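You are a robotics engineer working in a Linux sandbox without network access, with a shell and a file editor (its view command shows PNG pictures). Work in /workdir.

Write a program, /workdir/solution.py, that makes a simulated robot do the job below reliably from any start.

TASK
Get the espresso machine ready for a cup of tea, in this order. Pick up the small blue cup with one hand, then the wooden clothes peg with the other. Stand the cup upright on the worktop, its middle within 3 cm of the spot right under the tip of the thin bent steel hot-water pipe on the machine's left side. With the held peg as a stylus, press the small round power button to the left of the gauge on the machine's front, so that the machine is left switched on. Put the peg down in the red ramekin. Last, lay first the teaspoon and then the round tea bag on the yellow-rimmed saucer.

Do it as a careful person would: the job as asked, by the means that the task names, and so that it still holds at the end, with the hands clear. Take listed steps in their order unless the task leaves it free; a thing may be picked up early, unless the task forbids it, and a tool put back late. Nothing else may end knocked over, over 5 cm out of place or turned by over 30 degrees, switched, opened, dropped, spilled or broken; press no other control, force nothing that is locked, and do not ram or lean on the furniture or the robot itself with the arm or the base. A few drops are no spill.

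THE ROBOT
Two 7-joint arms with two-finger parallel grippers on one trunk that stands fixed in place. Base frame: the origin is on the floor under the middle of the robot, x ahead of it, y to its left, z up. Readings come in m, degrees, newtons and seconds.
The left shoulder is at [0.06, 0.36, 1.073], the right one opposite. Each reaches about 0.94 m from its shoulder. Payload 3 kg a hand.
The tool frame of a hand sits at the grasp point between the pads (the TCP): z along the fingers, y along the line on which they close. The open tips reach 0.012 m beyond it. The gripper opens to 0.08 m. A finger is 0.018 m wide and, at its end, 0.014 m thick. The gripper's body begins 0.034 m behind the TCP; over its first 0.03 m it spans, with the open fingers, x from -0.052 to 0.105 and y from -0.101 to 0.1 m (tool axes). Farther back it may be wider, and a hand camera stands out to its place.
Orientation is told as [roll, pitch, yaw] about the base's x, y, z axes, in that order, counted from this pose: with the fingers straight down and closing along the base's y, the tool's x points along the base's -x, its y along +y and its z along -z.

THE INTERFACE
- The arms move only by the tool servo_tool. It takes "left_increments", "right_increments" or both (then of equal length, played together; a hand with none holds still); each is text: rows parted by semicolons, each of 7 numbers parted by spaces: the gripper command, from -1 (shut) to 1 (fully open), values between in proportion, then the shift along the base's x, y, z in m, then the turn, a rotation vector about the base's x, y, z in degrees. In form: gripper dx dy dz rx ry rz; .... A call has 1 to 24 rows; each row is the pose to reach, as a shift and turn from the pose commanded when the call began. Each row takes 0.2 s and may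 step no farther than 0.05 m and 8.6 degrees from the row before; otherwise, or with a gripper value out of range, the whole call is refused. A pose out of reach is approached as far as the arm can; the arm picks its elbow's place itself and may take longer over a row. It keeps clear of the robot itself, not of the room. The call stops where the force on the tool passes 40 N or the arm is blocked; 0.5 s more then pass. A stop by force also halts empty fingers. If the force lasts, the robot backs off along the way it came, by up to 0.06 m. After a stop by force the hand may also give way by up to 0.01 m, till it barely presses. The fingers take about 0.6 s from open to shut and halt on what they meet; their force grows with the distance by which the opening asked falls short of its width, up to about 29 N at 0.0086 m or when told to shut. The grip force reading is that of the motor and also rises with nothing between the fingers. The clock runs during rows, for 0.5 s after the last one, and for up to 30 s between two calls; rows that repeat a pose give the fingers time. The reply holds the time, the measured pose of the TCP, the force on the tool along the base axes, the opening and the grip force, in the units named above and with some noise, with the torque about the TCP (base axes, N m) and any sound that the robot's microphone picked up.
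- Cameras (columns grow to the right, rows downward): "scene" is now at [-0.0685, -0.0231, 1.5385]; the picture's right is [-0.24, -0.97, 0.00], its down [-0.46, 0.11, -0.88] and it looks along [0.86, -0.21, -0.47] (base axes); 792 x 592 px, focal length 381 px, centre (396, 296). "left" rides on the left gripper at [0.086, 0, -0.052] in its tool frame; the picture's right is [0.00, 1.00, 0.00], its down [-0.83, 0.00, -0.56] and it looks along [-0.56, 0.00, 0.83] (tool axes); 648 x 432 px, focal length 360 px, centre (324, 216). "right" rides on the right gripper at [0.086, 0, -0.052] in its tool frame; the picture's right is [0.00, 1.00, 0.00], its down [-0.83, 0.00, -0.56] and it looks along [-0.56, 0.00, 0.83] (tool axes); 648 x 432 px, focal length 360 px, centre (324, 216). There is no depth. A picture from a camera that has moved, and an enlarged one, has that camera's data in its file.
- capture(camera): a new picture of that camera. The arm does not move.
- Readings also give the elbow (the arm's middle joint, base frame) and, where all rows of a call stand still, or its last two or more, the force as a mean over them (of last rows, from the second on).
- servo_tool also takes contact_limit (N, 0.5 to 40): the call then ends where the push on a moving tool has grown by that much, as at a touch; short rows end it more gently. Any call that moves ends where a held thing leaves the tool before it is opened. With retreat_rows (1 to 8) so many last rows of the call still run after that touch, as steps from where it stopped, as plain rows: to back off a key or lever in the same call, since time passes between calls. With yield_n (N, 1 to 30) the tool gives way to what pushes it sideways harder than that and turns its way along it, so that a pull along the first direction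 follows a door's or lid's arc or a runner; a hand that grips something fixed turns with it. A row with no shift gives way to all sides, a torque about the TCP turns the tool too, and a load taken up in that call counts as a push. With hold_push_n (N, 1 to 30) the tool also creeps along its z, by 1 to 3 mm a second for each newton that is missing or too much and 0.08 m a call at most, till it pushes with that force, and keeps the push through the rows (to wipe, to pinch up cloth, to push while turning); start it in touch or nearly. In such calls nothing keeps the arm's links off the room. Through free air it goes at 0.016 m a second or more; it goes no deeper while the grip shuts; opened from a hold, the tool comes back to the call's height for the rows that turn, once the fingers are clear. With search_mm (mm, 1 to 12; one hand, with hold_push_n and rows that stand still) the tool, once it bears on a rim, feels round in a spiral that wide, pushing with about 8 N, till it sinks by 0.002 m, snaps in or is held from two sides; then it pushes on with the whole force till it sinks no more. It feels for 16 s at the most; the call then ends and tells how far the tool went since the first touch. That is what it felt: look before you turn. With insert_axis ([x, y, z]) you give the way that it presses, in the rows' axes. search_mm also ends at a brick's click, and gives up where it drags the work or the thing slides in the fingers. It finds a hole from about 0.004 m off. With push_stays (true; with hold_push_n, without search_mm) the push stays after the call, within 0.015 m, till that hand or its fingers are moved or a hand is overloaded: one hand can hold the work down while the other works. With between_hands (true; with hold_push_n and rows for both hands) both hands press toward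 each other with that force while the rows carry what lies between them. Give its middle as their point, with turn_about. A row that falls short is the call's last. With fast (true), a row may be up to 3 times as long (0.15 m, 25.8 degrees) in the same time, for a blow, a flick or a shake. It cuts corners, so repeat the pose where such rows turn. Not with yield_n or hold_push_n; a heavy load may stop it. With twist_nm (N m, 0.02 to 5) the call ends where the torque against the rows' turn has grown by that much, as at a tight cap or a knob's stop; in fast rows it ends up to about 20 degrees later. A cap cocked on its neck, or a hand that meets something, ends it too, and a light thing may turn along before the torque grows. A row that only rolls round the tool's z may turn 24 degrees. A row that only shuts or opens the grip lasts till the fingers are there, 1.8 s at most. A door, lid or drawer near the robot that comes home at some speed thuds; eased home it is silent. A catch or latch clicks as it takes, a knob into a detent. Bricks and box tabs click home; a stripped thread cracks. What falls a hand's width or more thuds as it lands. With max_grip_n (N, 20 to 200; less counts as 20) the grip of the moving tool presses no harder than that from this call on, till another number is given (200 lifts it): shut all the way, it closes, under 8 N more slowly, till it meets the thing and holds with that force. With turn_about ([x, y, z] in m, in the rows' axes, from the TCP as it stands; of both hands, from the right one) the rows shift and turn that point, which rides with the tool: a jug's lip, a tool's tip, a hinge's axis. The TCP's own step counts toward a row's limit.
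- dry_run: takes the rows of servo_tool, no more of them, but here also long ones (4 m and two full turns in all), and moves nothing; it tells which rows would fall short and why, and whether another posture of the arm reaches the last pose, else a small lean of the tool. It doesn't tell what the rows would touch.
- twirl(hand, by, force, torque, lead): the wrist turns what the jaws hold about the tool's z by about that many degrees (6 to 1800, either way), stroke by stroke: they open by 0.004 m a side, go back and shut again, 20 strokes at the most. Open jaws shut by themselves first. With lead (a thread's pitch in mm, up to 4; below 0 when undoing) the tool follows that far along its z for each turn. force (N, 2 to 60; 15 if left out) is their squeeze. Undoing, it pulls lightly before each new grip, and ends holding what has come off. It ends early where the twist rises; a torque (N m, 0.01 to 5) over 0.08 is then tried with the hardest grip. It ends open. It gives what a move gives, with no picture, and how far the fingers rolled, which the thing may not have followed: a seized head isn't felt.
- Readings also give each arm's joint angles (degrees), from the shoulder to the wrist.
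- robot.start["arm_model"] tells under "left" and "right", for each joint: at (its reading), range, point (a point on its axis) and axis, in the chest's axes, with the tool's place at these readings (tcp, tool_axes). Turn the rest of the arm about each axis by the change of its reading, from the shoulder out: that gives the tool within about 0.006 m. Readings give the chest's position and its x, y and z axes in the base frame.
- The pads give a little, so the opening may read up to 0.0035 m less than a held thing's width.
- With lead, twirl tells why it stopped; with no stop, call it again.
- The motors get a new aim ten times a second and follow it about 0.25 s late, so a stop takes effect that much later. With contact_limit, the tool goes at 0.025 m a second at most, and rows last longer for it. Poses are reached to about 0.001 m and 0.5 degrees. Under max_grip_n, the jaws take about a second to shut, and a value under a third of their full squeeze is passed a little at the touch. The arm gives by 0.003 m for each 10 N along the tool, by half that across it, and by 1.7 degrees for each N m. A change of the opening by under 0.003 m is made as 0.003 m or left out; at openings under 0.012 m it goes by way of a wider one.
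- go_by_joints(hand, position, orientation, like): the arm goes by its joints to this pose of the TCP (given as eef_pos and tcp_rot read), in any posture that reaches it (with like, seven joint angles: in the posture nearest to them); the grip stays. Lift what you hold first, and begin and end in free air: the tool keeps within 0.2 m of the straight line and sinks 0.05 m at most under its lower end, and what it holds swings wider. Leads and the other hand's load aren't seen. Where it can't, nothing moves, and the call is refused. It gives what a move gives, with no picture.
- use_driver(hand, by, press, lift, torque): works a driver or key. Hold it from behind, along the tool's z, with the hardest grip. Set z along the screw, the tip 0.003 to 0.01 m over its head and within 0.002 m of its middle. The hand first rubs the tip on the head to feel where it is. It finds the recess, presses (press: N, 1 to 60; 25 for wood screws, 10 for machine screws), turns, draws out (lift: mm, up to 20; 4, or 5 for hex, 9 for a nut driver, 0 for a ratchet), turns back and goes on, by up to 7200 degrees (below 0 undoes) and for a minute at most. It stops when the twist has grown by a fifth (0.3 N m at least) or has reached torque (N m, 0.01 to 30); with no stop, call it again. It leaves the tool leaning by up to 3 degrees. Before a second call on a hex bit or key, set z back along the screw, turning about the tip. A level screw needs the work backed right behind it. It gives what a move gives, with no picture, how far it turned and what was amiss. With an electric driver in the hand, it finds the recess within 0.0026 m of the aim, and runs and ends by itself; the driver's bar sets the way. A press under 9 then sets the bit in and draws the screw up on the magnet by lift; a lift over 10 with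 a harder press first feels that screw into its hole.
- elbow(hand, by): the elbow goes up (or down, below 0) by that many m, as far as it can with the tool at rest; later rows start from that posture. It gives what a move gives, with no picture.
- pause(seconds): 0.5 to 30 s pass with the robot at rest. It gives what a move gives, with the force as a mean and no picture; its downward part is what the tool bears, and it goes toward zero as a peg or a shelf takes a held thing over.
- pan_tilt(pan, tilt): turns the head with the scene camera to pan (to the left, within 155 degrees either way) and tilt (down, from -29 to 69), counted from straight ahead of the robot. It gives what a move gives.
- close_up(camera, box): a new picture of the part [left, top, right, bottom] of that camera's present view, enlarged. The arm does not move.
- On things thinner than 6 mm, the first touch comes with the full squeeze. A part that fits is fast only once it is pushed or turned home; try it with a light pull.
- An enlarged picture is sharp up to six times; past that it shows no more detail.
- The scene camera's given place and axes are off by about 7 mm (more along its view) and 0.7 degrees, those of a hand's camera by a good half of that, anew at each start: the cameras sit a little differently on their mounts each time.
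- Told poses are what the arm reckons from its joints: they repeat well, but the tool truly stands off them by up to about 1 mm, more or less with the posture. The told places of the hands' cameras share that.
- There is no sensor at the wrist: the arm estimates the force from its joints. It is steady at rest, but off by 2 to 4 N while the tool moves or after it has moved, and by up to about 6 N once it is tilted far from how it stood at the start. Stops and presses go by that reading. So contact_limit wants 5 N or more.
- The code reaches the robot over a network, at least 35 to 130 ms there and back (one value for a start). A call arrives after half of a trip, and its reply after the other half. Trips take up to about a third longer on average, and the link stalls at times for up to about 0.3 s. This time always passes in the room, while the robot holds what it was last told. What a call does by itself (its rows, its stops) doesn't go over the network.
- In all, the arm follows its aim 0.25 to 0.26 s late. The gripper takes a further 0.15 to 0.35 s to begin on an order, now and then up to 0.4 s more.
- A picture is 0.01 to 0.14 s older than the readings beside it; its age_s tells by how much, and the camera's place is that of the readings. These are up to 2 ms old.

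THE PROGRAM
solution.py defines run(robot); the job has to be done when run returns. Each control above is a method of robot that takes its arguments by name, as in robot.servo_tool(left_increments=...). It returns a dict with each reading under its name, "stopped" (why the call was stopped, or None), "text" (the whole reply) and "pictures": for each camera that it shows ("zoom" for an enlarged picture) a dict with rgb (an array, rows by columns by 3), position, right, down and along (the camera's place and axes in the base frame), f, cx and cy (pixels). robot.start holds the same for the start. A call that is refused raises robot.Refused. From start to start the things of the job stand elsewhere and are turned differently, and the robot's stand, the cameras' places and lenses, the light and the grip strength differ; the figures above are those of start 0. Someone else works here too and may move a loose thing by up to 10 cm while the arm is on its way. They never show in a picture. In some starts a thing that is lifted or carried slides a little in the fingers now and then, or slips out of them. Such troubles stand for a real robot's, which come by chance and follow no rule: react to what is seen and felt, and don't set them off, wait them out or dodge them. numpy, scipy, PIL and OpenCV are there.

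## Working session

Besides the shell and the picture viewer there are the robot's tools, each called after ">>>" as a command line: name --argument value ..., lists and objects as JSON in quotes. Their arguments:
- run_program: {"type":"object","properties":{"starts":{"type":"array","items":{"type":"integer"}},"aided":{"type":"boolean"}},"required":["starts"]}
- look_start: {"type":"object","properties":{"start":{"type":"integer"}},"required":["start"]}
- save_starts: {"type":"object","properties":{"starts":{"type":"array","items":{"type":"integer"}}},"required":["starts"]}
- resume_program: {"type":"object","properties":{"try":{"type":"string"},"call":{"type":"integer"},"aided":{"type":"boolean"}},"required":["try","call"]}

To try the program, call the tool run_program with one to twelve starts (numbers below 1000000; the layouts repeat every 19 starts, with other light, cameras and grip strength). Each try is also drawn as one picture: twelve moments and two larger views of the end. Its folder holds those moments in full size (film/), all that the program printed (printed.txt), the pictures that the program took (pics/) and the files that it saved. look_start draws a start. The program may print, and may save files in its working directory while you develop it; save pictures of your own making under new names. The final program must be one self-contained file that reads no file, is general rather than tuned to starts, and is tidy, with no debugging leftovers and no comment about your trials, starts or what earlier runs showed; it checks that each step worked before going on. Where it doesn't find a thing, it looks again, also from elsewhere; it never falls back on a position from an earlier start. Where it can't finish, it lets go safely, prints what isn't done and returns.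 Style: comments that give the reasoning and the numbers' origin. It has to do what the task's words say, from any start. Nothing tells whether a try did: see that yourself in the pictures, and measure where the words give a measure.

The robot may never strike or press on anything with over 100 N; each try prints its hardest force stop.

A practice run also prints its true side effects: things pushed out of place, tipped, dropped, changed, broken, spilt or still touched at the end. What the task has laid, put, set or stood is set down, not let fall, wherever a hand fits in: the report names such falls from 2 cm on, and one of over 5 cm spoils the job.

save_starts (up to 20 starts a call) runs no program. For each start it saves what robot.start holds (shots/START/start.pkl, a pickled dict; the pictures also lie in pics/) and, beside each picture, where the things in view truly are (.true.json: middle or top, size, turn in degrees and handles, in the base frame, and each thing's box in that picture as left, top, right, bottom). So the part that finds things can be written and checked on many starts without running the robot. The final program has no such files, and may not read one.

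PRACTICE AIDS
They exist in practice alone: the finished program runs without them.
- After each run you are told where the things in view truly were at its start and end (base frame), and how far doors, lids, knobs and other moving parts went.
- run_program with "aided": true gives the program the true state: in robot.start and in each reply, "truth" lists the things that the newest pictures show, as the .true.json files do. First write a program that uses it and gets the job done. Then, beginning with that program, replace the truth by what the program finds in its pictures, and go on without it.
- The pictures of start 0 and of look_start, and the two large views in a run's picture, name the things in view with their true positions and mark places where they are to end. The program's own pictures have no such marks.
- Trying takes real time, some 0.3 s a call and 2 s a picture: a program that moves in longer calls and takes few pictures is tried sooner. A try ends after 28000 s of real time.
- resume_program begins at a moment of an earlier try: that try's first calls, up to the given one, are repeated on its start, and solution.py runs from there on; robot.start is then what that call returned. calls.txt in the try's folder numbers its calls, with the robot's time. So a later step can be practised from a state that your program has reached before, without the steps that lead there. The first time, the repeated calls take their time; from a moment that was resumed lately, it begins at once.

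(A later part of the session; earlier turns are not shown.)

```bash
cd /workdir; ls; wc -l src/p*.py /tmp/src_v1/p*.py; cat src/p0*.py src/p1*.py src/p2*.py
```

```text
dev
pics
runs
shots
solution.py
src
start0
    63 src/p0_head.py
   231 src/p1_geometry.py
   106 src/p2_picture.py
   212 src/p3_find.py
   111 src/p4_arm.py
   191 src/p5_plan.py
   279 src/p6_room.py
   148 src/p7_hands.py
   164 src/p8_eyes.py
   211 src/p9_job.py
    58 /tmp/src_v1/p0_head.py
   220 /tmp/src_v1/p1_geometry.py
   103 /tmp/src_v1/p2_picture.py
   227 /tmp/src_v1/p3_find.py
   111 /tmp/src_v1/p4_arm.py
   191 /tmp/src_v1/p5_plan.py
   252 /tmp/src_v1/p6_room.py
   148 /tmp/src_v1/p7_hands.py
   164 /tmp/src_v1/p8_eyes.py
   211 /tmp/src_v1/p9_job.py
  3401 total
"""Get the espresso machine ready for a cup of tea.

The right hand takes the cup, the spoon and the tea bag, the left hand the peg. Everything is
found with the hand cameras, and looked at again from close by just before it is touched. The
things stand at the end of the arms' reach, in a corner beside a tall cabinet, so every grasp,
view and way is searched for with a model of the arms and of what was seen.
"""
from collections import namedtuple

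import cv2
import numpy as np
from scipy import ndimage, optimize
from scipy.sparse.csgraph import dijkstra
from scipy.spatial import cKDTree
from scipy.spatial.transform import Rotation

# Lengths are in m. The sizes of the things were measured in pictures of them.
WORKTOP = 0.92
WALL_UNITS = 1.62                     # underside of the cupboards over the worktop
CUP_RADIUS, CUP_HEIGHT, CUP_HANDLE = 0.029, 0.058, 0.064   # the handle's end, from the axis
RAMEKIN_RADIUS, RAMEKIN_HEIGHT = 0.042, 0.045
RAMEKIN_FLOOR, RAMEKIN_FLOOR_RADIUS = 0.006, 0.031
SAUCER_RADIUS, SAUCER_HEIGHT = 0.07, 0.019
SAUCER_FLOOR, SAUCER_FLOOR_RADIUS = 0.006, 0.04
HOB_HEIGHT = 0.008
PROFILES = {                          # the hollow things' heights at these radii
    "saucer": ([SAUCER_FLOOR_RADIUS, SAUCER_RADIUS], [SAUCER_FLOOR, 0.017]),
    "ramekin": ([RAMEKIN_FLOOR_RADIUS, 0.036, RAMEKIN_RADIUS], [RAMEKIN_FLOOR, RAMEKIN_HEIGHT, RAMEKIN_HEIGHT]),
}
PEG_HALF, PEG_RADIUS = 0.051, 0.0065
SPOON_HALF = 0.07
BAG_RADIUS = 0.023

# The machine's frame: the origin lies midway between the faces of its two buttons, x runs to the
# right along its front, y into it and z up.
PANEL_HEIGHT = WORKTOP + 0.283
BUTTON = np.array([-0.045, 0.0, 0.0])
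GAUGE = np.array([0.0, 0.002, 0.005])
LAMP = np.array([-0.045, 0.005, 0.02])
PIPE_TIP = np.array([-0.135, 0.042, -0.16])
MACHINE_PARTS = {                     # boxes as x, y and z ranges
    "panel": [(-0.08, 0.08, 0.005, 0.25, -0.045, 0.045)],
    "machine": [(-0.082, 0.082, 0.003, 0.3, -0.3, -0.239),       # drip tray
                (-0.082, 0.082, 0.12, 0.3, -0.3, 0.0),           # column
                (-0.05, 0.05, 0.015, 0.12, -0.138, -0.04),       # brew group
                (-0.016, 0.03, -0.078, 0.02, -0.13, -0.066),     # its handle and lever
                (-0.107, -0.07, 0.065, 0.103, -0.018, 0.018),    # dial
                (-0.141, -0.129, 0.036, 0.048, -0.165, -0.093),  # pipe
                (-0.135, -0.07, 0.036, 0.05, -0.103, -0.043)],
}

# Tool frame: the hand camera's nominal place and axes, and the corners of the open fingers' pads.
CAMERA_AT = np.array([0.086, 0.0, -0.052])
CAMERA_AXES = np.array([[0.0, -0.827, -0.562], [1.0, 0.0, 0.0], [0.0, -0.562, 0.827]])
PAD_CORNERS = np.array([[0.009, -0.0495, -0.0042], [0.009, 0.0495, -0.0042]])
MOUNT_ERROR = np.array([0.0022, 0.0022, 0.005, 0.005, 0.005, 0.005])   # its usual size, m and rad
FULL_OPENING = 0.08


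class Setback(Exception):
    """Something went wrong that another try may mend."""


# ---------------------------------------------------------------- geometry

UP = np.array([0.0, 0.0, 1.0])
HOME = np.diag([-1.0, 1.0, -1.0])    # tool axes at roll = pitch = yaw = 0


def column(values):
    return np.asarray(values)[..., None]


def sign(values):
    return np.where(values < 0, -1.0, 1.0)


def unit(v):
    return v / np.linalg.norm(v, axis=-1, keepdims=True)


def heading(angle):
    """Level unit vector(s) at this angle (rad) from the base's x."""
    angle = np.asarray(angle, float)
    return np.stack([np.cos(angle), np.sin(angle), 0 * angle], -1)


def bearing(v):
    return np.arctan2(v[..., 1], v[..., 0])


def ring(radius, z, count):
    return radius * heading(np.arange(count) * 2 * np.pi / count) + z * UP


def wrap(angle):
    return (angle + np.pi) % (2 * np.pi) - np.pi


def turn(axis, angle):
    """Rotation matrices about unit axes; both may be stacks."""
    return Rotation.from_rotvec(np.asarray(axis, float) * np.asarray(angle)[..., None]).as_matrix()


def apply(R, v):
    return np.einsum("...ij,...j->...i", R, v)


def inverse(R):
    return np.swapaxes(R, -1, -2)


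def tool_axes(z, y):
    """Tool orientation with the fingers along z that close as nearly along y as can be."""
    z, y = np.broadcast_arrays(unit(z), y)
    x = unit(np.cross(y, z))
    return np.stack([x, np.cross(z, x), z], -1)


def placed(pose, points):
    """Points given in a frame (origin, axes), or in a stack of frames, in the frame's parent."""
    origin, axes = pose
    return origin[..., None, :] + points @ inverse(axes)


def only(poses):
    return poses[0][0], poses[1][0]


def compose(outer, inner):
    return outer[0] + apply(outer[1], inner[0]), outer[1] @ inner[1]


def undo(pose):
    return -apply(inverse(pose[1]), pose[0]), inverse(pose[1])


def level_pose(place, yaw, rise=0.0):
    """The frame at place whose x points toward yaw and rises by that angle; its y stays level."""
    ahead, c, s = heading(yaw), column(np.cos(rise)), column(np.sin(rise))
    return np.asarray(place, float), np.stack([c * ahead + s * UP, heading(yaw + np.pi / 2), c * UP - s * ahead], -1)


def spread(a, b):
    """The level distance between places."""
    return np.hypot(a[..., 0] - b[..., 0], a[..., 1] - b[..., 1])


def between(start, end, step=0.025):
    """Poses along the straight way from start to end (stacks alike), the last one included."""
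    spin = Rotation.from_matrix(end[1] @ inverse(start[1])).as_rotvec()
    length = max(np.linalg.norm(end[0] - start[0], axis=-1).max(), 0.2 * np.linalg.norm(spin, axis=-1).max())
    count = int(length / step) + 1
    return [(start[0] + (end[0] - start[0]) * k / count, turn(spin, k / count) @ start[1])
            for k in range(1, count + 1)]


def balls(*rows):
    """Spheres as rows of x, y, z, radius, from (centre, radius) pairs."""
    return np.array([[*centre, radius] for centre, radius in rows], float).reshape(-1, 4)


def block(centre, half, yaw=0.0, round_by=0.0):
    """An upright box, widened all round by round_by; with no width it is a cylinder."""
    return [*centre, *half, yaw, round_by]


def post(place, radius, top):
    return block([place[0], place[1], top - 0.5], [0, 0, 0.5], 0.0, radius)


def distance(blocks, points):
    """Distance of each point to the nearest block, below 0 inside."""
    x, y, z = np.moveaxis(points.astype(np.float32), -1, 0)
    nearest = np.full(x.shape, 9.0, np.float32)
    for cx, cy, cz, hx, hy, hz, yaw, round_by in np.asarray(blocks, np.float32).reshape(-1, 8):
        c, s = np.cos(yaw), np.sin(yaw)
        u = np.abs(c * (x - cx) + s * (y - cy)) - hx
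        v = np.abs(c * (y - cy) - s * (x - cx)) - hy
        nearest = np.minimum(nearest, corner(corner(u, v) - round_by, np.abs(z - cz) - hz))
    return nearest


def corner(a, b):
    """Signed distance to the quadrant a, b <= 0."""
    return np.sqrt(np.maximum(a, 0) ** 2 + np.maximum(b, 0) ** 2) + np.minimum(np.maximum(a, b), 0)


class Chain:
    """Kinematics and outline of one arm, from the robot's own arm model. Works on stacks of postures."""

    def __init__(self, start, side):
        model = start["arm_model"][side]
        chest = np.array(start["chest position"])
        self.rest = np.radians(model["at"])
        # Narrower than the joints' ranges: the elbow stays up, is stretched at 27 degrees, and the
        # hand doesn't fold back on the arm.
        low, high = np.array(model["range"]).T
        self.low = np.radians(np.maximum(low, [-120, -88, -360, 27, -360, -360, -360]))
        self.high = np.radians(np.minimum(high, [120, 88, 360, 156, 360, 160, 360]))
        self.points = np.array(model["point"]) + chest
        self.axes = unit(np.array(model["axis"]))
        self.tcp = np.array(model["tcp"]) + chest
        self.tool = Rotation.from_matrix(np.array(model["tool_axes"]).T).as_matrix()
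        self.shoulder = self.points[0]
        self.mirror = 1.0 if side == "right" else -1.0
        self.cross = np.array([np.cross(np.eye(3), axis) for axis in self.axes])
        self.shells = self._shells()

    def _shells(self):
        """Spheres round each link, measured in pictures of the arm. The links' spheres are
        0.01 m too large, because the arm settles a few degrees off a planned posture."""
        shoulder, elbow, wrist, flange = self.points[[0, 3, 4, 6]]
        _, _, upper, hinge, fore, inward, z = self.axes * self.mirror
        offset = flange - 0.107 * z - wrist
        links = {
            2: balls(*[(shoulder + upper * d, 0.075) for d in (0.08, 0.16, 0.24)],
                     *[(elbow + hinge * d, 0.075) for d in (-0.05, 0.05)]),
            4: balls(*[(wrist - fore * back + inward * out, r) for back, out, r in (
                (0.31, 0, 0.072), (0.25, 0, 0.07), (0.2, 0.025, 0.066), (0.15, 0.065, 0.053),
                (0.1, 0.085, 0.05), (0.05, 0.088, 0.054), (0, 0.08, 0.066))]),
            5: balls((wrist + inward * 0.01, 0.067), (wrist + offset / 2, 0.06),
                     *[(wrist + offset + z * d, 0.058) for d in (-0.04, 0.0, 0.04)]),
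        }
        hand = balls(
            *[((x, y, -0.045), 0.013) for x in (-0.01, 0.01) for y in np.linspace(-0.09, 0.09, 8)],
            *[((0, y, z), 0.026) for z in (-0.063, -0.093) for y in np.linspace(-0.08, 0.08, 5)],
            ((-0.04, 0, -0.055), 0.02), ((-0.04, 0, -0.072), 0.02),             # box on the back
            ((0.09, 0, -0.066), 0.024), ((0.055, 0, -0.085), 0.014),            # camera and stalk
            ((0, 0, -0.135), 0.05), ((0, 0.07 * self.mirror, -0.118), 0.022),   # flange and cable
            *[((0, -y * self.mirror, -0.128), 0.027) for y in (0.05, 0.076)])   # guiding grip
        hand[:, :3] = self.tcp + hand[:, :3] @ self.tool.T
        return {**links, 6: hand}

    def frames(self, q):
        """How each link has turned and shifted from the rest posture."""
        R, t, frames = np.eye(3), np.zeros(3), []
        for j in range(7):
            a, K = (q[..., j] - self.rest[j])[..., None, None], self.cross[j]
            T = np.eye(3) + np.sin(a) * K + (1 - np.cos(a)) * (K @ K)
            t = t + apply(R, self.points[j] - T @ self.points[j])
            R = R @ T
            frames.append((R, t))
        return frames

    def pose(self, q):
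        R, t = self.frames(q)[-1]
        return R @ self.tcp + t, R @ self.tool

    def solve(self, p, R, q, rounds):
        """Least joint motion from q toward the poses, as the robot's own servo picks it.
        Returns the postures and their miss in m, with 1 rad counted as 0.3 m."""
        for done in range(rounds + 1):
            frames = self.frames(q)
            at = frames[-1][0] @ self.tcp + frames[-1][1]
            rest = Rotation.from_matrix(R @ inverse(frames[-1][0] @ self.tool)).as_rotvec()
            miss = np.concatenate([p - at, 0.3 * rest], -1)
            if done == rounds:
                return q, np.linalg.norm(miss, axis=-1)
            axes = np.stack([T @ a for (T, _), a in zip(frames, self.axes)], 1)
            arms = at[:, None] - np.stack([T @ c + t for (T, t), c in zip(frames, self.points)], 1)
            Jt = np.concatenate([np.cross(axes, arms), 0.3 * axes], -1)
            step = (Jt @ np.linalg.solve(inverse(Jt) @ Jt + 2e-5 * np.eye(6), miss[..., None]))[..., 0]
            step /= np.maximum(1, np.abs(step).max(-1, keepdims=True) / 0.4)
            q = np.clip(q + step, self.low, self.high)

    def freedom(self, q):
        """Angle left to the nearest joint limit."""
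        return np.minimum(q - self.low, self.high - q).min(-1)

    def outline(self, q, extra):
        """Centres and radii of the arm's spheres; the extra ones (tool frame) come last."""
        frames = self.frames(q)
        parts = [(j, shell[:, :3]) for j, shell in self.shells.items()]
        parts.append((6, self.tcp + extra[..., :3] @ self.tool.T))
        centres = [c @ inverse(frames[j][0]) + frames[j][1][:, None] for j, c in parts]
        radii = [s[:, 3] for s in (*self.shells.values(), extra.reshape(-1, *extra.shape[-2:])[0])]
        return np.concatenate(centres, 1), np.concatenate(radii)

    def guesses(self, p, rng):
        """Random postures, elbow up, that point the arm toward the places p."""
        n = len(p)
        q = rng.uniform(self.low, self.high, (n, 7))
        q[:, 1:4] = rng.uniform([-0.5, -1.6, 0.8], [0.8, 1.6, 2.0], (n, 3))
        q[:, 0] = self.mirror * bearing(p - self.shoulder) - 0.6 * q[:, 2]
        q[:, 5] = rng.uniform(0, 1.6, n)
        return q


def fingers(opening):
    """Spheres round the fingers in the tool frame; the two at the tips come last."""
    shut = balls(*[((0, side * out, z), r)
                   for out, z, r in ((0.017, -0.022, 0.012), (0.007, 0.002, 0.0115)) for side in (-1, 1)])
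    return shut + column(column(opening)) / 2 * np.sign(shut) * [0, 1, 0, 0]
# ---------------------------------------------------------------- pictures

class Picture:
    """A picture with its camera, corrected by the mount error (shift and turn in camera axes).
    The parts of it that lie behind the spheres in hidden are left out of every match."""

    def __init__(self, shot, mount, hidden=()):
        self.shot, self.hidden, self.cache = shot, hidden, {}
        self.rgb, self.f, self.middle = shot["rgb"], shot["f"], np.array([shot["cx"], shot["cy"]])
        self.correct(mount)

    def correct(self, mount):
        told = np.stack([self.shot["right"], self.shot["down"], self.shot["along"]], -1)
        self.position = np.asarray(self.shot["position"]) + told @ mount[:3]
        self.axes = told @ turn(mount[3:], 1.0)

    def project(self, points):
        local = (points - self.position) @ self.axes
        return self.middle + self.f * local[..., :2] / np.maximum(local[..., 2:], 1e-3)

    def sight(self, places):
        """Unit vectors from places toward the camera."""
        return unit(self.position - places)

    def layers(self, blur):
        """Logarithms of red, green, blue and of the grain, so that their differences don't depend
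        on light and colour cast. 12 grey levels are added to keep the noise of dark parts down."""
        blur = 0.7 * 1.5 ** max(0, round(np.log(blur / 0.7) / np.log(1.5)))
        if blur not in self.cache:
            colours = np.log(cv2.GaussianBlur(np.asarray(self.rgb, np.float32), (0, 0), 0.7) + 12)
            grain = ndimage.gaussian_gradient_magnitude(colours.mean(2), 0.7)
            layers = cv2.GaussianBlur(np.dstack([colours, np.log(grain + 0.02)]), (0, 0), blur)
            covered = np.zeros(layers.shape[:2], np.uint8)
            for *centre, radius in self.hidden:
                if (centre - self.position) @ self.axes[:, 2] > radius + 0.01:
                    rim = placed((np.array(centre), tool_axes(centre - self.position, self.axes[:, 0])), ring(radius, 0, 12))
                    cv2.fillConvexPoly(covered, np.clip(self.project(rim), -9999, 9999).astype(np.int32), 1)
            layers[covered > 0] = np.nan
            self.cache[blur] = layers
        return self.cache[blur]

    def votes(self, edges, poses, slack, retint=None):
        """How well each edge shows, from -1 to 1, with the model at each of the poses; nan where it
        is out of sight. The two sides of an edge are compared at the distance slack from it.
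        retint(places, tints) may fit the tints to the places where the edges come to lie."""
        size = np.linalg.norm(poses[0].mean(0) - self.position) / self.f     # of a pixel there
        slack = max(slack, 1.2 * size)
        layers = self.layers(0.4 * slack / size)
        step = np.minimum(slack, edges[:, 6:7]) * edges[:, 3:6]
        points = np.r_[edges[:, :3] - step, edges[:, :3] + slack * edges[:, 3:6]]
        points = np.c_[points, np.ones(len(points))].T.astype(np.float32)
        camera = np.array([[self.f, 0, self.middle[0] - 0.5], [0, self.f, self.middle[1] - 0.5], [0, 0, 1]]) @ self.axes.T
        views = camera @ np.concatenate([poses[1], (poses[0] - self.position)[..., None]], -1)
        u, v, depth = (views.reshape(-1, 4).astype(np.float32) @ points).reshape(len(views), 3, -1).transpose(1, 0, 2)
        depth = np.maximum(depth, 1e-3)
        seen = cv2.remap(layers, u / depth, v / depth, cv2.INTER_LINEAR, borderValue=(np.nan,) * 4)
        inside, outside = np.split(seen, 2, 1)
        tints = edges[:, 7:].astype(np.float32)
        tints = retint(placed(poses, edges[:, :3]), tints) if retint else tints
        return np.tanh(np.einsum("...c,...c", inside - outside, tints))

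    def match(self, edges, poses, slack, retint=None):
        """The mean vote for each pose. Up to a third of the edges may be out of sight at no cost."""
        scores = []
        for first in range(0, len(poses[0]), 2000):
            votes = self.votes(edges, [part[first:first + 2000] for part in poses], slack, retint)
            seen = np.isfinite(votes)
            scores.append(np.where(seen, votes, 0).sum(1) / np.maximum(seen.sum(1), 2 * len(edges) / 3))
        return np.concatenate(scores)


def pad_corners(picture, corners):
    """Where each open finger's dark pad juts into the light finger: a wedge that shows against any
    background. Returns the two pixels and how well they match."""
    grey = np.log(picture.rgb.mean(2, dtype=np.float32) + 8)
    y, x = np.mgrid[-14:15, -14:15]
    maps = []
    for side, guess in zip((1, -1), picture.project(corners)):
        wedge = np.clip(0.85 * side * x - 0.52 * np.abs(y) + 0.5, 0, 1).astype(np.float32)
        match = np.pad(cv2.matchTemplate(grey, -wedge, cv2.TM_CCOEFF_NORMED), 14)
        match[:, np.abs(np.arange(match.shape[1]) - guess[0]) > 80] = 0
        match[np.abs(np.arange(match.shape[0]) - guess[1]) > 55] = 0
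        maps.append(match)
    # The camera hardly rolls on its mount, so both corners lie within a few rows of each other.
    row = sum(ndimage.maximum_filter1d(m.max(1), 9) for m in maps).argmax()
    pixels, quality = [], 1.0
    for match in maps:
        band = match[row - 5:row + 6]
        i, j = np.unravel_index(band.argmax(), band.shape)
        pixels.append([j + 0.5, row - 5 + i + 0.5])
        quality = min(quality, band[i, j])
    return np.array(pixels), quality


def calibrate(pads, panels=(), machine=(0, 0, 0)):
    """The likeliest mount error, given its usual size, and the machine's x, y and yaw. pads is a
    shot, the pads' corners and their pixels; panels are shots with the pixels of the two buttons.
    The pads are near and the buttons far, which tells the camera's shift from its turn."""

    def miss(values):
        mount, (x, y, yaw) = values[:6] * MOUNT_ERROR, values[6:]
        buttons = placed(level_pose([x, y, PANEL_HEIGHT], yaw), np.array([BUTTON, -BUTTON]))
        return np.concatenate([values[:6], (Picture(pads[0], mount).project(pads[1]) - pads[2]).ravel() / 1.5,
                               *[(Picture(shot, mount).project(buttons) - pixels).ravel() / 0.5 for shot, pixels in panels]])
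    values = optimize.least_squares(miss, np.r_[np.zeros(6), machine]).x
    return values[:6] * MOUNT_ERROR, level_pose([*values[6:8], PANEL_HEIGHT], values[8])
```

```bash
cd /workdir; cat src/p3*.py
```

```text
# ---------------------------------------------------------------- finding things

# A thing is found by its edges. An edge is a point in the thing's frame, the way out of the thing,
# how far in there is room to look, and a tint: weights on the layers that give 1 for a clear step.
# A model gives a thing's edges for a line of sight, the unit vector from it to the camera.
LIGHTER = np.array([1, 1, 1, 0]) / 0.9
BLUER = np.array([-1, 0, 1, 0]) / 0.2
REDDER = np.array([1, -0.5, -0.5, 0]) / 0.25
YELLOWER = np.array([0.5, 0.5, -1, 0]) / 0.1
TANNER = np.array([-0.4, 1.4, -1, 0]) / 0.12      # yellower, where red counts for nothing
GRAINIER = np.array([0, 0, 0, 1]) / 0.6
X, Y = np.eye(3)[:2]


def edges_at(points, outward, depth, tint):
    return np.concatenate([np.broadcast_to(part, (len(points), size))
                           for part, size in ((points, 3), (outward, 3), (column(depth), 1), (tint, 4))], 1)


def straight(first, last, count, outward, depth, tint):
    return edges_at(np.linspace(first, last, count), outward, depth, tint)


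def vessel_edges(foot, wall, inside, height, tint, sight):
    """A cup or ramekin, white inside and tinted outside, from its radii. The steeper the sight,
    the more of the opening shows and the less of the wall."""
    across = heading(bearing(sight) + np.pi / 2)
    front = heading(bearing(sight) + np.linspace(-1.1, 1.1, 9))
    down = sight[2] * front - np.hypot(*sight[:2]) * UP
    edges = [edges_at(inside * front + height * UP, -down, 0.01, tint)]
    if sight[2] > 0.2:
        back = heading(bearing(sight) + np.linspace(1.5, 2 * np.pi - 1.5, 12))
        edges.append(edges_at(inside * back + height * UP, unit(back + 0.5 * UP), 0.01, LIGHTER / 2 - tint / 2))
    if sight[2] < 0.97:
        edges.append(edges_at(foot * front + 0.002 * UP, down, 0.01, tint))
    if sight[2] < 0.85:
        top = height - 0.005 - 0.015 * np.tan(np.arcsin(sight[2]))
        edges += [straight(wall * side + 0.008 * UP, wall * side + top * UP, 6, side, 0.01, tint)
                  for side in (across, -across)]
    return np.concatenate(edges)


def cup_edges(sight):
    return vessel_edges(0.0275, CUP_RADIUS, 0.026, CUP_HEIGHT, BLUER, sight)


def handle_edges():
    """The cup's handle is a loop 0.008 m wide; its upper bow shows from above."""
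    bow = np.array([[0.034, 0, 0.05], [0.041, 0, 0.05], [0.048, 0, 0.049], [0.055, 0, 0.046], [0.06, 0, 0.04]])
    tint = LIGHTER / 2 + BLUER / 2
    return np.concatenate([edges_at(bow + 0.0045 * side, side, 0.004, tint) for side in (Y, -Y)])


def ramekin_edges(sight):
    return vessel_edges(0.0395, 0.0415, 0.039, RAMEKIN_HEIGHT, REDDER, sight)


def saucer_edges(sight):
    """Light against the worktop, with a yellow band 0.004 m wide."""
    return np.r_[edges_at(ring(SAUCER_RADIUS, 0.015, 32), ring(1, 0, 32), 0.01, LIGHTER),
                 edges_at(ring(SAUCER_RADIUS - 0.004, 0.016, 16), -ring(1, 0, 16), 0.002, YELLOWER)]


def peg_edges(sight, tint=LIGHTER / 2 - BLUER / 2):
    """A rod with round ends. Both ends are taken as alike; either serves as the stylus."""
    across = unit(np.cross(sight, X))
    arc = heading([-0.9, -0.45, 0.45, 0.9]) @ [np.cross(across, sight), across, sight]
    edges = []
    for side in (-1, 1):
        rim = side * 0.0078 * across
        edges += [straight(rim - 0.046 * X, rim + 0.046 * X, 12, side * across, 0.004, tint),
                  edges_at(side * (0.048 * X + 0.007 * arc), side * arc, 0.01, tint)]
    return np.concatenate(edges)


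def spoon_edges(sight, tint=LIGHTER):
    """The handle narrows and rises toward the neck; the bowl is an ellipse."""
    along = np.linspace(-0.065, 0.02, 10)
    line = np.c_[along, 0 * along, np.interp(along, [-0.07, -0.02, 0.02], [0.003, 0.01, 0.012])]
    widths = np.interp(along, [-0.06, 0.02], [0.0048, 0.0025])
    bowl = np.delete(ring(1, 0, 18), 9, 0)
    return np.concatenate([*[edges_at(line + np.outer(widths, side), side, widths, tint) for side in (Y, -Y)],
                           edges_at([[-SPOON_HALF, 0, 0.003]] * 2, -X, 0.01, tint),
                           edges_at([0.0475, 0, 0.008] + bowl * [0.0225, 0.0145, 0], bowl, 0.008, tint)])


def bag_edges(sight, tint=LIGHTER):
    return edges_at(ring(1, 0.005, 24) * [0.0245, 0.02, 1], ring(1, 0, 24), 0.01, tint)


def dial_edges(centre, radius, count, tint):
    around = ring(1, 0, count)[:, [0, 2, 1]]
    return edges_at(centre + radius * around, around, radius, tint)


def panel_edges(sight):
    """On the cream front, the gauge and the buttons are colourless and the unlit brew lamp is dark."""
    return np.r_[dial_edges(GAUGE, 0.0218, 20, -YELLOWER), dial_edges(BUTTON + 0.001 * Y, 0.0088, 10, -YELLOWER),
                 dial_edges(0.001 * Y - BUTTON, 0.0088, 10, -YELLOWER), dial_edges(LAMP * [-1, 1, 1], 0.0037, 6, -LIGHTER)]


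def climb(score, start, steps):
    """Pattern search, with steps that shrink where no neighbour is better; score(tries, share) is
    told what share of the first steps is left. Returns the best place reached and its score."""
    pattern = grid(*[[0, -step, step] if step else [0] for step in steps])
    for share in 0.5 ** np.arange(5):
        for _ in range(6):
            scores = score(start + share * pattern, share)
            start = start + share * pattern[scores.argmax()]
            if not scores.argmax():
                break
    return start, scores.max()


def poses_of(rows):
    """Level poses from rows of x, y, z, yaw."""
    return level_pose(rows[..., :3], rows[..., 3])


def grid(*ranges):
    return np.stack(np.meshgrid(*ranges, indexing="ij"), -1).reshape(-1, len(ranges))


def spot_thing(picture, model, places, yaws, rise=0.0, settle=poses_of, retint=None):
    """Tries a model at all places and yaws, then fits it at the best few that differ; with rise,
    in height too. settle gives the poses for rows of x, y, z, yaw. Returns the best score and pose."""
    sights = picture.sight(places + 0.02 * UP)
    groups = np.unique(np.round(sights / 0.3), axis=0, return_inverse=True)[1].ravel()
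    scores = np.zeros((len(yaws), len(places)))
    for k, yaw in enumerate(yaws):
        for rows in (groups == group for group in np.unique(groups)):
            edges = model(unit(sights[rows].mean(0)) @ turn(UP, yaw))
            scores[k, rows] = picture.match(edges, settle(np.insert(places[rows], 3, yaw, 1)), 0.005, retint)
    found = [(0.0, None)]
    while len(found) <= 8 and scores.size and scores.max() > 0.2:
        k, i = np.unravel_index(scores.argmax(), scores.shape)
        scores[np.ix_(np.abs(wrap(yaws - yaws[k])) < 1, spread(places, places[i]) < 0.015)] = 0
        edges = model(sights[i] @ turn(UP, yaws[k]))
        best, score = climb(lambda rows, share: picture.match(edges, settle(rows), 0.002 + 0.002 * share, retint),
                            np.r_[places[i], yaws[k]], [0.003, 0.003, rise, 0.05 * (len(yaws) > 1)])
        found.append((score, only(settle(best[None]))))
    return max(found, key=lambda each: each[0])


def border(pictures, first, last, outward, offsets):
    """Where the dark worktop ends: the offset of a line beyond which it gets lighter, close by and
    farther off. It is taken from the first of the pictures that shows it."""
    edges = straight(np.r_[first, WORKTOP], np.r_[last, WORKTOP], 40, outward, 1, -LIGHTER)
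    poses = level_pose(np.outer(offsets, np.abs(outward)), 0 * offsets)
    for picture in pictures:
        scores = np.mean([picture.match(edges, poses, slack) for slack in (0.002, 0.005, 0.012, 0.025)], 0)
        if scores.max() > 0.6:
            return offsets[scores.argmax()]
    raise Setback("the worktop's edges are not in sight")


def handle_pose(picture, place):
    """The pose of a cup at this place, or None where its handle doesn't show."""
    poses = level_pose(np.tile(place, (90, 1)), np.arange(90) * np.pi / 45)
    scores = picture.match(handle_edges(), poses, 0.003)
    return (place, poses[1][scores.argmax()]) if scores.max() > 0.35 and picture.sight(place)[2] > 0.6 else None


def slipped(hold, rows):
    """A hold after slips along the pads (tool x and z) and a swivel between them."""
    return compose((rows[:, [0]] * X + rows[:, [1]] * UP, turn(Y, rows[:, 2])), hold)


def peg_hold(picture, tool, hold):
    """Fits the hold on the peg to a picture from the side. It stays where that shows too little."""
    place, axes = compose(tool, hold)
    edges = peg_edges(picture.sight(place) @ axes, TANNER)

    def score(rows, share):
        shown = picture.match(edges, compose(tool, slipped(hold, rows)), 0.002 + 0.002 * share)
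        return shown - np.linalg.norm(rows * [6, 6, 0.2], axis=1)      # small slips are likelier
    tries = grid(np.arange(-6, 7) * 0.003, np.arange(-6, 7) * 0.003, np.arange(-12, 13) * 0.05)
    best, shown = climb(score, tries[score(tries, 1).argmax()], [0.002, 0.002, 0.03])
    print("   peg hold", round(shown, 2), best.round(4))
    return only(slipped(hold, best[None])) if shown > 0.35 else hold


def lamp_glow(picture, machine):
    """Near 1 where the lamp over the power button is lighter than the panel, near -1 where it is dark."""
    return picture.match(dial_edges(LAMP, 0.0037, 12, 2 * LIGHTER), (machine[0][None], machine[1][None]), 0.003)[0]


def evenly(count, whole=2 * np.pi):
    return np.arange(count) * whole / count


# How the things look on the worktop, the most distinctive first: model, yaws to try, heights of its
# origin and of its top, and the least score. That lies between what the thing and other things get.
Look = namedtuple("Look", "model yaws origin top least")
LOOKS = {
    "saucer": Look(saucer_edges, evenly(1), 0, SAUCER_HEIGHT, 0.65),
    "ramekin": Look(ramekin_edges, evenly(1), 0, RAMEKIN_HEIGHT, 0.5),
    "cup": Look(cup_edges, evenly(1), 0, CUP_HEIGHT, 0.55),
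    "spoon": Look(spoon_edges, evenly(56), 0, 0.008, 0.72),
    "peg": Look(peg_edges, evenly(24, np.pi), PEG_RADIUS, PEG_RADIUS, 0.72),
    "tea bag": Look(bag_edges, evenly(4, np.pi), 0, 0.006, 0.8),
}

# The things that go in or on a holder: their tint against its pale glaze, how far from its middle
# theirs may end, and the heights of their undersides at places along them, with where they balance.
Rest = namedtuple("Rest", "holder tint reach along under balance")
RESTS = {
    "peg": Rest("ramekin", TANNER, 0.028, np.linspace(-0.048, 0.048, 17), -PEG_RADIUS, 0),
    "spoon": Rest("saucer", GRAINIER, 0.05, np.linspace(-0.07, 0.07, 15),
                  np.array([0, 2, 3, 5, 6, 8, 8, 9, 9, 10, 5, 1, 0, 2, 8]) / 1000, 0.01),
    "tea bag": Rest("saucer", YELLOWER - LIGHTER, 0.045, np.linspace(-0.02, 0.02, 5), np.array([3, 0, 0, 0, 3]) / 1000, 0),
}
```

```bash
cd /workdir; cat src/p4*.py src/p5*.py
```

```text
# ---------------------------------------------------------------- the arms

# Spheres round each thing that is carried, in its own frame: x runs toward the cup's handle, the
# peg's head and the spoon's bowl; the origin is on the peg's axis and under the other things.
SHAPES = {
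    "cup": balls(*[((*0.016 * heading(a)[:2], z), 0.015) for a in np.arange(6) * np.pi / 3 for z in (0.015, 0.043)],
                 ((0.04, 0, 0.033), 0.014), ((CUP_HANDLE - 0.011, 0, 0.035), 0.012)),
    "peg": balls(*[((x, 0, 0), 0.008) for x in np.linspace(-0.044, 0.044, 8)]),
    "spoon": balls(*[((x, 0, 0.007), 0.007) for x in np.linspace(-0.064, 0.064, 9)],
                   ((0.047, 0.008, 0.007), 0.007), ((0.047, -0.008, 0.007), 0.007)),
    "tea bag": balls(*[((*0.011 * heading(a)[:2], 0.008), 0.008) for a in np.arange(6) * np.pi / 3]),
}


UNDERSIDE = {"cup": 0.0, "peg": PEG_RADIUS, "spoon": 0.0, "tea bag": 0.0}      # below the origin
# The openings that tell that a thing is between the shut fingers. A spoon on its edge leaves 0.001 m.
HELD = {"cup": (0.045, 0.064), "peg": (0.005, 0.018), "spoon": (0.0007, 0.016), "tea bag": (0.0007, 0.03)}
# The openings that set it free. The folded tea bag springs back to as much as 0.049 m.
FREED = {"cup": FULL_OPENING, "peg": 0.03, "spoon": 0.022, "tea bag": 0.056}


def loaded(opening, name, hold):
    """Spheres round the fingers and round a thing that has the pose hold in the tool frame."""
    shape = SHAPES[name]
    centres = placed(hold, shape[:, :3])
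    load = np.concatenate([centres, np.broadcast_to(shape[:, 3:], (*centres.shape[:-1], 1))], -1)
    own = fingers(opening)
    return np.concatenate([np.broadcast_to(own, (*load.shape[:-2], 4, 4)), load], -2)


class Rig:
    """The robot and its newest readings."""

    def __init__(self, robot):
        self.robot, self.readings = robot, robot.start

    def call(self, control, **arguments):
        try:
            reply = getattr(self.robot, control)(**arguments)
        except self.robot.Refused as refusal:
            raise Setback(f"{control} was refused: {refusal}") from refusal
        if "left_eef_pos" in reply:
            self.readings = reply
        return reply


class Arm:
    """One arm: its moves, its gripper and what that holds."""

    def __init__(self, rig, side):
        self.rig, self.side = rig, side
        self.chain = Chain(rig.readings, side)
        self.mount = np.zeros(6)
        self.asked = FULL_OPENING
        self.load = self.hold = None

    @property
    def q(self):
        return np.radians(self.rig.readings[self.side + "_joint angles"])

    @property
    def opening(self):
        return self.rig.readings[self.side + "_opening"]

    @property
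    def pose(self):
        readings = self.rig.readings
        axes = Rotation.from_euler("xyz", readings[self.side + "_tcp_rot"], degrees=True).as_matrix()
        return np.array(readings[self.side + "_eef_pos"]), axes @ HOME

    def holds(self):
        low, high = HELD[self.load]
        return low < self.opening < high

    def extra(self):
        """Spheres round the fingers and their load, in the tool frame."""
        return loaded(self.opening, self.load, self.hold) if self.load else fingers(self.opening)

    def spheres(self, q=None):
        return self.chain.outline(np.atleast_2d(self.q if q is None else q), self.extra())

    def servo(self, steps, **options):
        """Plays rows of (shift, turn in degrees); returns why they were stopped, or None."""
        grip = 2 * self.asked / FULL_OPENING - 1
        rows = "; ".join(" ".join(f"{v:.5f}" for v in (grip, *step)) for step in steps)
        return self.rig.call("servo_tool", **{self.side + "_increments": rows}, **options)["stopped"]

    def line(self, pose, step=0.025, **options):
        """Goes straight to a pose by at most step in each row of 0.2 s."""
        p, R = self.pose
        whole = np.r_[pose[0] - p, Rotation.from_matrix(pose[1] @ R.T).as_rotvec(degrees=True)]
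        count = min(24, int(max(np.linalg.norm(whole[:3]) / step, np.linalg.norm(whole[3:]) / 5)) + 1)
        return self.servo(np.arange(1, count + 1)[:, None] / count * whole, **options)

    def hop(self, q):
        """Goes to a posture along a straight line in the joint angles. Where go_by_joints refuses
        that, the servo leads the tool along the same way."""
        places, axes = self.chain.pose(np.linspace(self.q, q, 25))
        angles = Rotation.from_matrix(axes[-1] @ HOME).as_euler("xyz", degrees=True)
        try:
            return self.rig.call("go_by_joints", hand=self.side, position=places[-1].tolist(),
                                 orientation=angles.tolist(), like=np.degrees(q).tolist())["stopped"]
        except Setback:
            p, R = self.pose
            return self.servo(np.c_[places - p, Rotation.from_matrix(axes @ R.T).as_rotvec(degrees=True)][1:])

    def grip(self, opening):
        """Sets the opening and waits: the fingers begin up to 0.75 s late and take up to 0.6 s."""
        if abs(opening - self.asked) > 0.001:
            self.asked = opening
            self.servo(np.zeros((4, 6)))
# ---------------------------------------------------------------- planning

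# A straight-line motion, told backward: the pose at which the work is done, then the poses on the
# way out. extra: spheres in the tool frame. The last `free` of them may touch the obstacles named
# in `near`; the rest of the arm may come close to those.
Leg = namedtuple("Leg", "poses extra near free opening hold", defaults=((), 0, None, None))
Plan = namedtuple("Plan", "poses postures leg choice")

LEVERS = np.array([0.7, 0.7, 0.45, 0.55, 0.25, 0.25, 0.13])   # m that the arm sweeps per rad of a joint
LEAST_GAP = 0.003                                              # poses are reached to about 1 mm


class Space:
    """What one arm has to keep clear of: named lists of blocks, and the other arm's spheres."""

    def __init__(self, chain, blocks, spheres=None):
        self.chain, self.blocks, self.spheres = chain, blocks, spheres
        self.apart = 0.015      # extra between the arms, or the robot's own guard would bend their way

    def gap(self, q, extra, near=(), free=0):
        """The least distance to anything, for each posture."""
        centres, radii = self.chain.outline(q, extra)
        hard = [b for name, blocks in self.blocks.items() if name not in near for b in blocks]
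        gap = (distance(hard, centres) - radii).min(1)
        if near:
            # The places of these are known best, so a gap to them counts double.
            soft, kept = [b for name in near for b in self.blocks.get(name, [])], len(radii) - free
            gap = np.minimum(gap, 2 * (distance(soft, centres[:, :kept]) - radii[:kept]).min(1))
        if self.spheres is not None:
            gap = np.minimum(gap, self.gap_to_other(centres, radii))
        own = np.linalg.norm(centres[:, -1] - self.chain.shoulder, axis=-1) - 0.25
        return np.minimum(gap, own)

    def gap_of_points(self, points):
        blocks = [b for each in self.blocks.values() for b in each]
        return np.minimum(distance(blocks, points).min(1), self.gap_to_other(points, -self.apart))

    def gap_to_other(self, centres, radii):
        others, sizes = self.spheres[0].reshape(-1, 3), np.resize(self.spheres[1], self.spheres[0].shape[:2]).ravel()
        gaps = np.full(centres.shape[:2], 9.0)
        for size in np.unique(np.ceil(sizes / 0.015)):
            group = np.ceil(sizes / 0.015) == size
            found = cKDTree(others[group]).query(centres, distance_upper_bound=0.22)[0]
            gaps = np.minimum(gaps, found - sizes[group].max())
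        return (gaps - radii).min(1) - self.apart

    def follow(self, q, leg):
        """Follows a leg from the postures q at its first pose. Returns the postures at its poses,
        and on the whole way the least gap, the least joint freedom and the greatest miss."""
        postures, gap, freedom, miss = [q], self.gap(q, *leg[1:4]), self.chain.freedom(q), 0
        for start, end in zip(leg.poses, leg.poses[1:]):
            for pose in between(start, end):
                q, off = self.chain.solve(*pose, q, 3)
                gap = np.minimum(gap, self.gap(q, *leg[1:4]))
                freedom, miss = np.minimum(freedom, self.chain.freedom(q)), np.maximum(miss, off)
            postures.append(q)
        return np.stack(postures, 1), gap, freedom, miss


def subset(leg, rows):
    """The chosen candidates of a leg."""
    extra = leg.extra[rows] if leg.extra.ndim == 3 else leg.extra
    hold = leg.hold and (leg.hold[0][rows], leg.hold[1][rows])
    opening = leg.opening[rows] if np.ndim(leg.opening) else leg.opening
    return leg._replace(poses=[(p[rows], R[rows]) for p, R in leg.poses], extra=extra, hold=hold, opening=opening)


def dislike(margin, scale):
    """1 at no margin, fading over scale; below that it grows steadily."""
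    return np.exp(-np.maximum(margin, 0) / scale) + np.maximum(-margin, 0) / scale


def search(space, now, propose, bounds, rng, least=LEAST_GAP, crowd=1500):
    """Evolves a crowd of choices and postures toward the roomiest, cheapest motion.
    bounds has a list of ranges for each leg, and propose(*choices) gives a (leg, cost) for each.
    The first leg is to be done now, from the posture now; the others only have to be possible
    afterward. Returns a Plan, or None."""
    chain, (low, high) = space.chain, np.concatenate(bounds).T
    owner = np.repeat(range(len(bounds)), [len(b) for b in bounds])
    choice, seeds, best = rng.uniform(low, high, (crowd, len(low))), None, None
    scatters = [0.2, 0.12, 0.08, 0.05, 0.03, 0.02]
    for generation in range(16):
        offers = propose(*choice.T)
        if seeds is None:
            seeds = np.array([chain.guesses(leg.poses[0][0], rng) for leg, _ in offers])
            seeds[0, ::5] = now
        burdens, good = np.zeros((len(offers), len(choice))), np.ones(len(choice), bool)
        for k, (leg, cost) in enumerate(offers):
            seeds[k], off = chain.solve(*leg.poses[0], seeds[k], 16)
            rows = np.flatnonzero(off < 0.002)
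            burdens[k], fits = 12 + 100 * off, np.zeros(len(choice), bool)
            if len(rows):
                postures, gap, freedom, miss = space.follow(seeds[k, rows], subset(leg, rows))
                miss = np.maximum(miss, off[rows])
                fits[rows] = (gap > least) & (freedom > np.radians(2)) & (miss < 0.0007)
                burdens[k, rows] = (2 * dislike(gap - least, 0.008) + dislike(freedom, np.radians(6))
                                    + 300 * miss + ~fits[rows])
                if k == 0:
                    burdens[0, rows] += 0.2 * np.linalg.norm((postures[:, -1] - now) * LEVERS, axis=1)
                    ways = dict(zip(rows, postures))
            # Until something fits, what fits counts for more than what is liked.
            burdens[k] += cost * (1 if best or generation < 4 else 0.2)
            good &= fits
        total = burdens.sum(0)
        if good.any():
            i = np.flatnonzero(good)[total[good].argmin()]
            leg = subset(offers[0][0], i)
            best = Plan(leg.poses, ways[i], leg, choice[i].copy())
        scatter = scatters.pop(0) if best else 0.2 * 0.5 ** (generation % 3)
        if not scatters:
            break
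        # The best 40 stay. Their children vary them, take a leg over from another that does that
        # leg well, or draw a choice or a posture anew.
        parents = np.resize(np.argsort(total - 100 * good)[:40], crowd // 3)
        child = (np.arange(len(parents)) >= 40)[:, None]
        donors = np.array([np.where(child[:, 0] & (rng.random(len(parents)) < 0.3),
                                    rng.choice(np.argsort(burden)[:60], len(parents)), parents) for burden in burdens])
        shape = (len(parents), len(low))
        choice = choice[donors[owner].T, np.arange(len(low))]
        choice = np.clip(choice + child * scatter * (high - low) * rng.normal(size=shape) / 2, low, high)
        choice = np.where(child & (rng.random(shape) < scatter / 2), rng.uniform(low, high, shape), choice)
        seeds = np.array([np.where(child & (rng.random((len(parents), 1)) < scatter),
                                   chain.guesses(leg.poses[0][0][rows], rng),
                                   q[rows] + child * 2 * scatter * rng.normal(size=(len(parents), 7)))
                          for q, rows, (leg, _) in zip(seeds, donors, offers)])
    return best


def route(space, start, goal, extra, risk, rng):
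    """The cheapest way from start to goal through a web of random postures, which grows till there
    is one. risk(q) prices carrying the load there. Returns the postures after start, or None."""
    chain = space.chain
    least = min(0.01, *(space.gap(np.array([start, goal]), extra) - 0.002))

    def price(a, b, step):
        length = np.linalg.norm((b - a) * LEVERS, axis=1)
        counts = (length / step).astype(int) + 2
        way = np.repeat(np.arange(len(a)), counts)
        q = a[way] + np.concatenate([np.linspace(0, 1, n) for n in counts])[:, None] * (b - a)[way]
        gap = space.gap(q, extra)
        toll = np.where(gap < least, np.inf, 1 + 25 * dislike(gap, 0.01) + risk(q))
        return np.bincount(way, toll) * (length + 0.01) / counts + 0.15, gap.min()

    nodes = np.array([start, goal])
    direct, gap = price(nodes[:1], nodes[1:], 0.008)
    if gap > 0.03 and not risk(nodes).any():
        return [goal]
    costs = np.full((800, 800), np.inf)
    costs[0, 1] = direct[0]
    for reach in (1, 1.5, 1, 2.5, 1.5, 2.5, 1, 2.5):
        # New postures lie about the straight way, its ends and the web, mostly higher and farther
        # back, or on ways where some joints go before the others.
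        new = np.r_[np.linspace(start, goal, 80), nodes[rng.integers(2, size=60)], rng.choice(nodes, 100),
                    start + (goal - start) * np.clip(rng.uniform(-0.3, 1.3, (60, 7)), 0, 1)]
        p, R = chain.pose(new)
        size = reach * rng.random((300, 1))
        p = p + size * rng.normal([-0.05, 0, 0.04], 0.06, (300, 3))
        R = turn(size * rng.normal(0, 0.2, (300, 3)), 1.0) @ R
        new = rng.permutation(chain.solve(p, R, new + size * rng.normal(0, 0.2, (300, 7)), 5)[0])
        new = new[(space.gap(new, extra) > 0.012) & (chain.freedom(new) > np.radians(5))][:70]
        if len(new) > 5:
            nodes = np.r_[nodes, new]
            near = cKDTree(nodes * LEVERS).query(new * LEVERS, 6)[1]
            links = {tuple(sorted((i, j))) for i, *others in near for j in (0, 1, *others)}
            i, j = np.array(sorted(links)).T
            costs[i, j] = price(nodes[i], nodes[j], 0.03)[0]
        while True:
            # The links were tried coarsely; those of the best way are tried again finely.
            length, before = dijkstra(costs[:len(nodes), :len(nodes)], False, 0, True)
            if np.isinf(length[1]):
                break
            way = [1]
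            while way[0]:
                way.insert(0, before[way[0]])
            i, j = np.sort([way[:-1], way[1:]], 0)
            costs[i, j] = price(nodes[i], nodes[j], 0.008)[0]
            if np.isfinite(costs[i, j]).all():
                return list(nodes[way[1:]])
    return None


def hops(chain, start, goal):
    """Cuts a way into hops that go_by_joints takes as they are: it wants the tool within 0.2 m of
    the straight line and at most 0.05 m under its lower end. Half of that is used here."""
    p = chain.pose(start + np.linspace(0, 1, 9)[:, None] * (goal - start))[0]
    stray = np.linalg.norm(p - np.linspace(p[0], p[-1], 9), axis=1).max()
    sag = min(p[0, 2], p[-1, 2]) - p[:, 2].min()
    if stray < 0.08 and sag < 0.025 and np.abs(goal - start).max() < np.radians(100):
        return [goal]
    middle = (start + goal) / 2
    return hops(chain, start, middle) + hops(chain, middle, goal)
```

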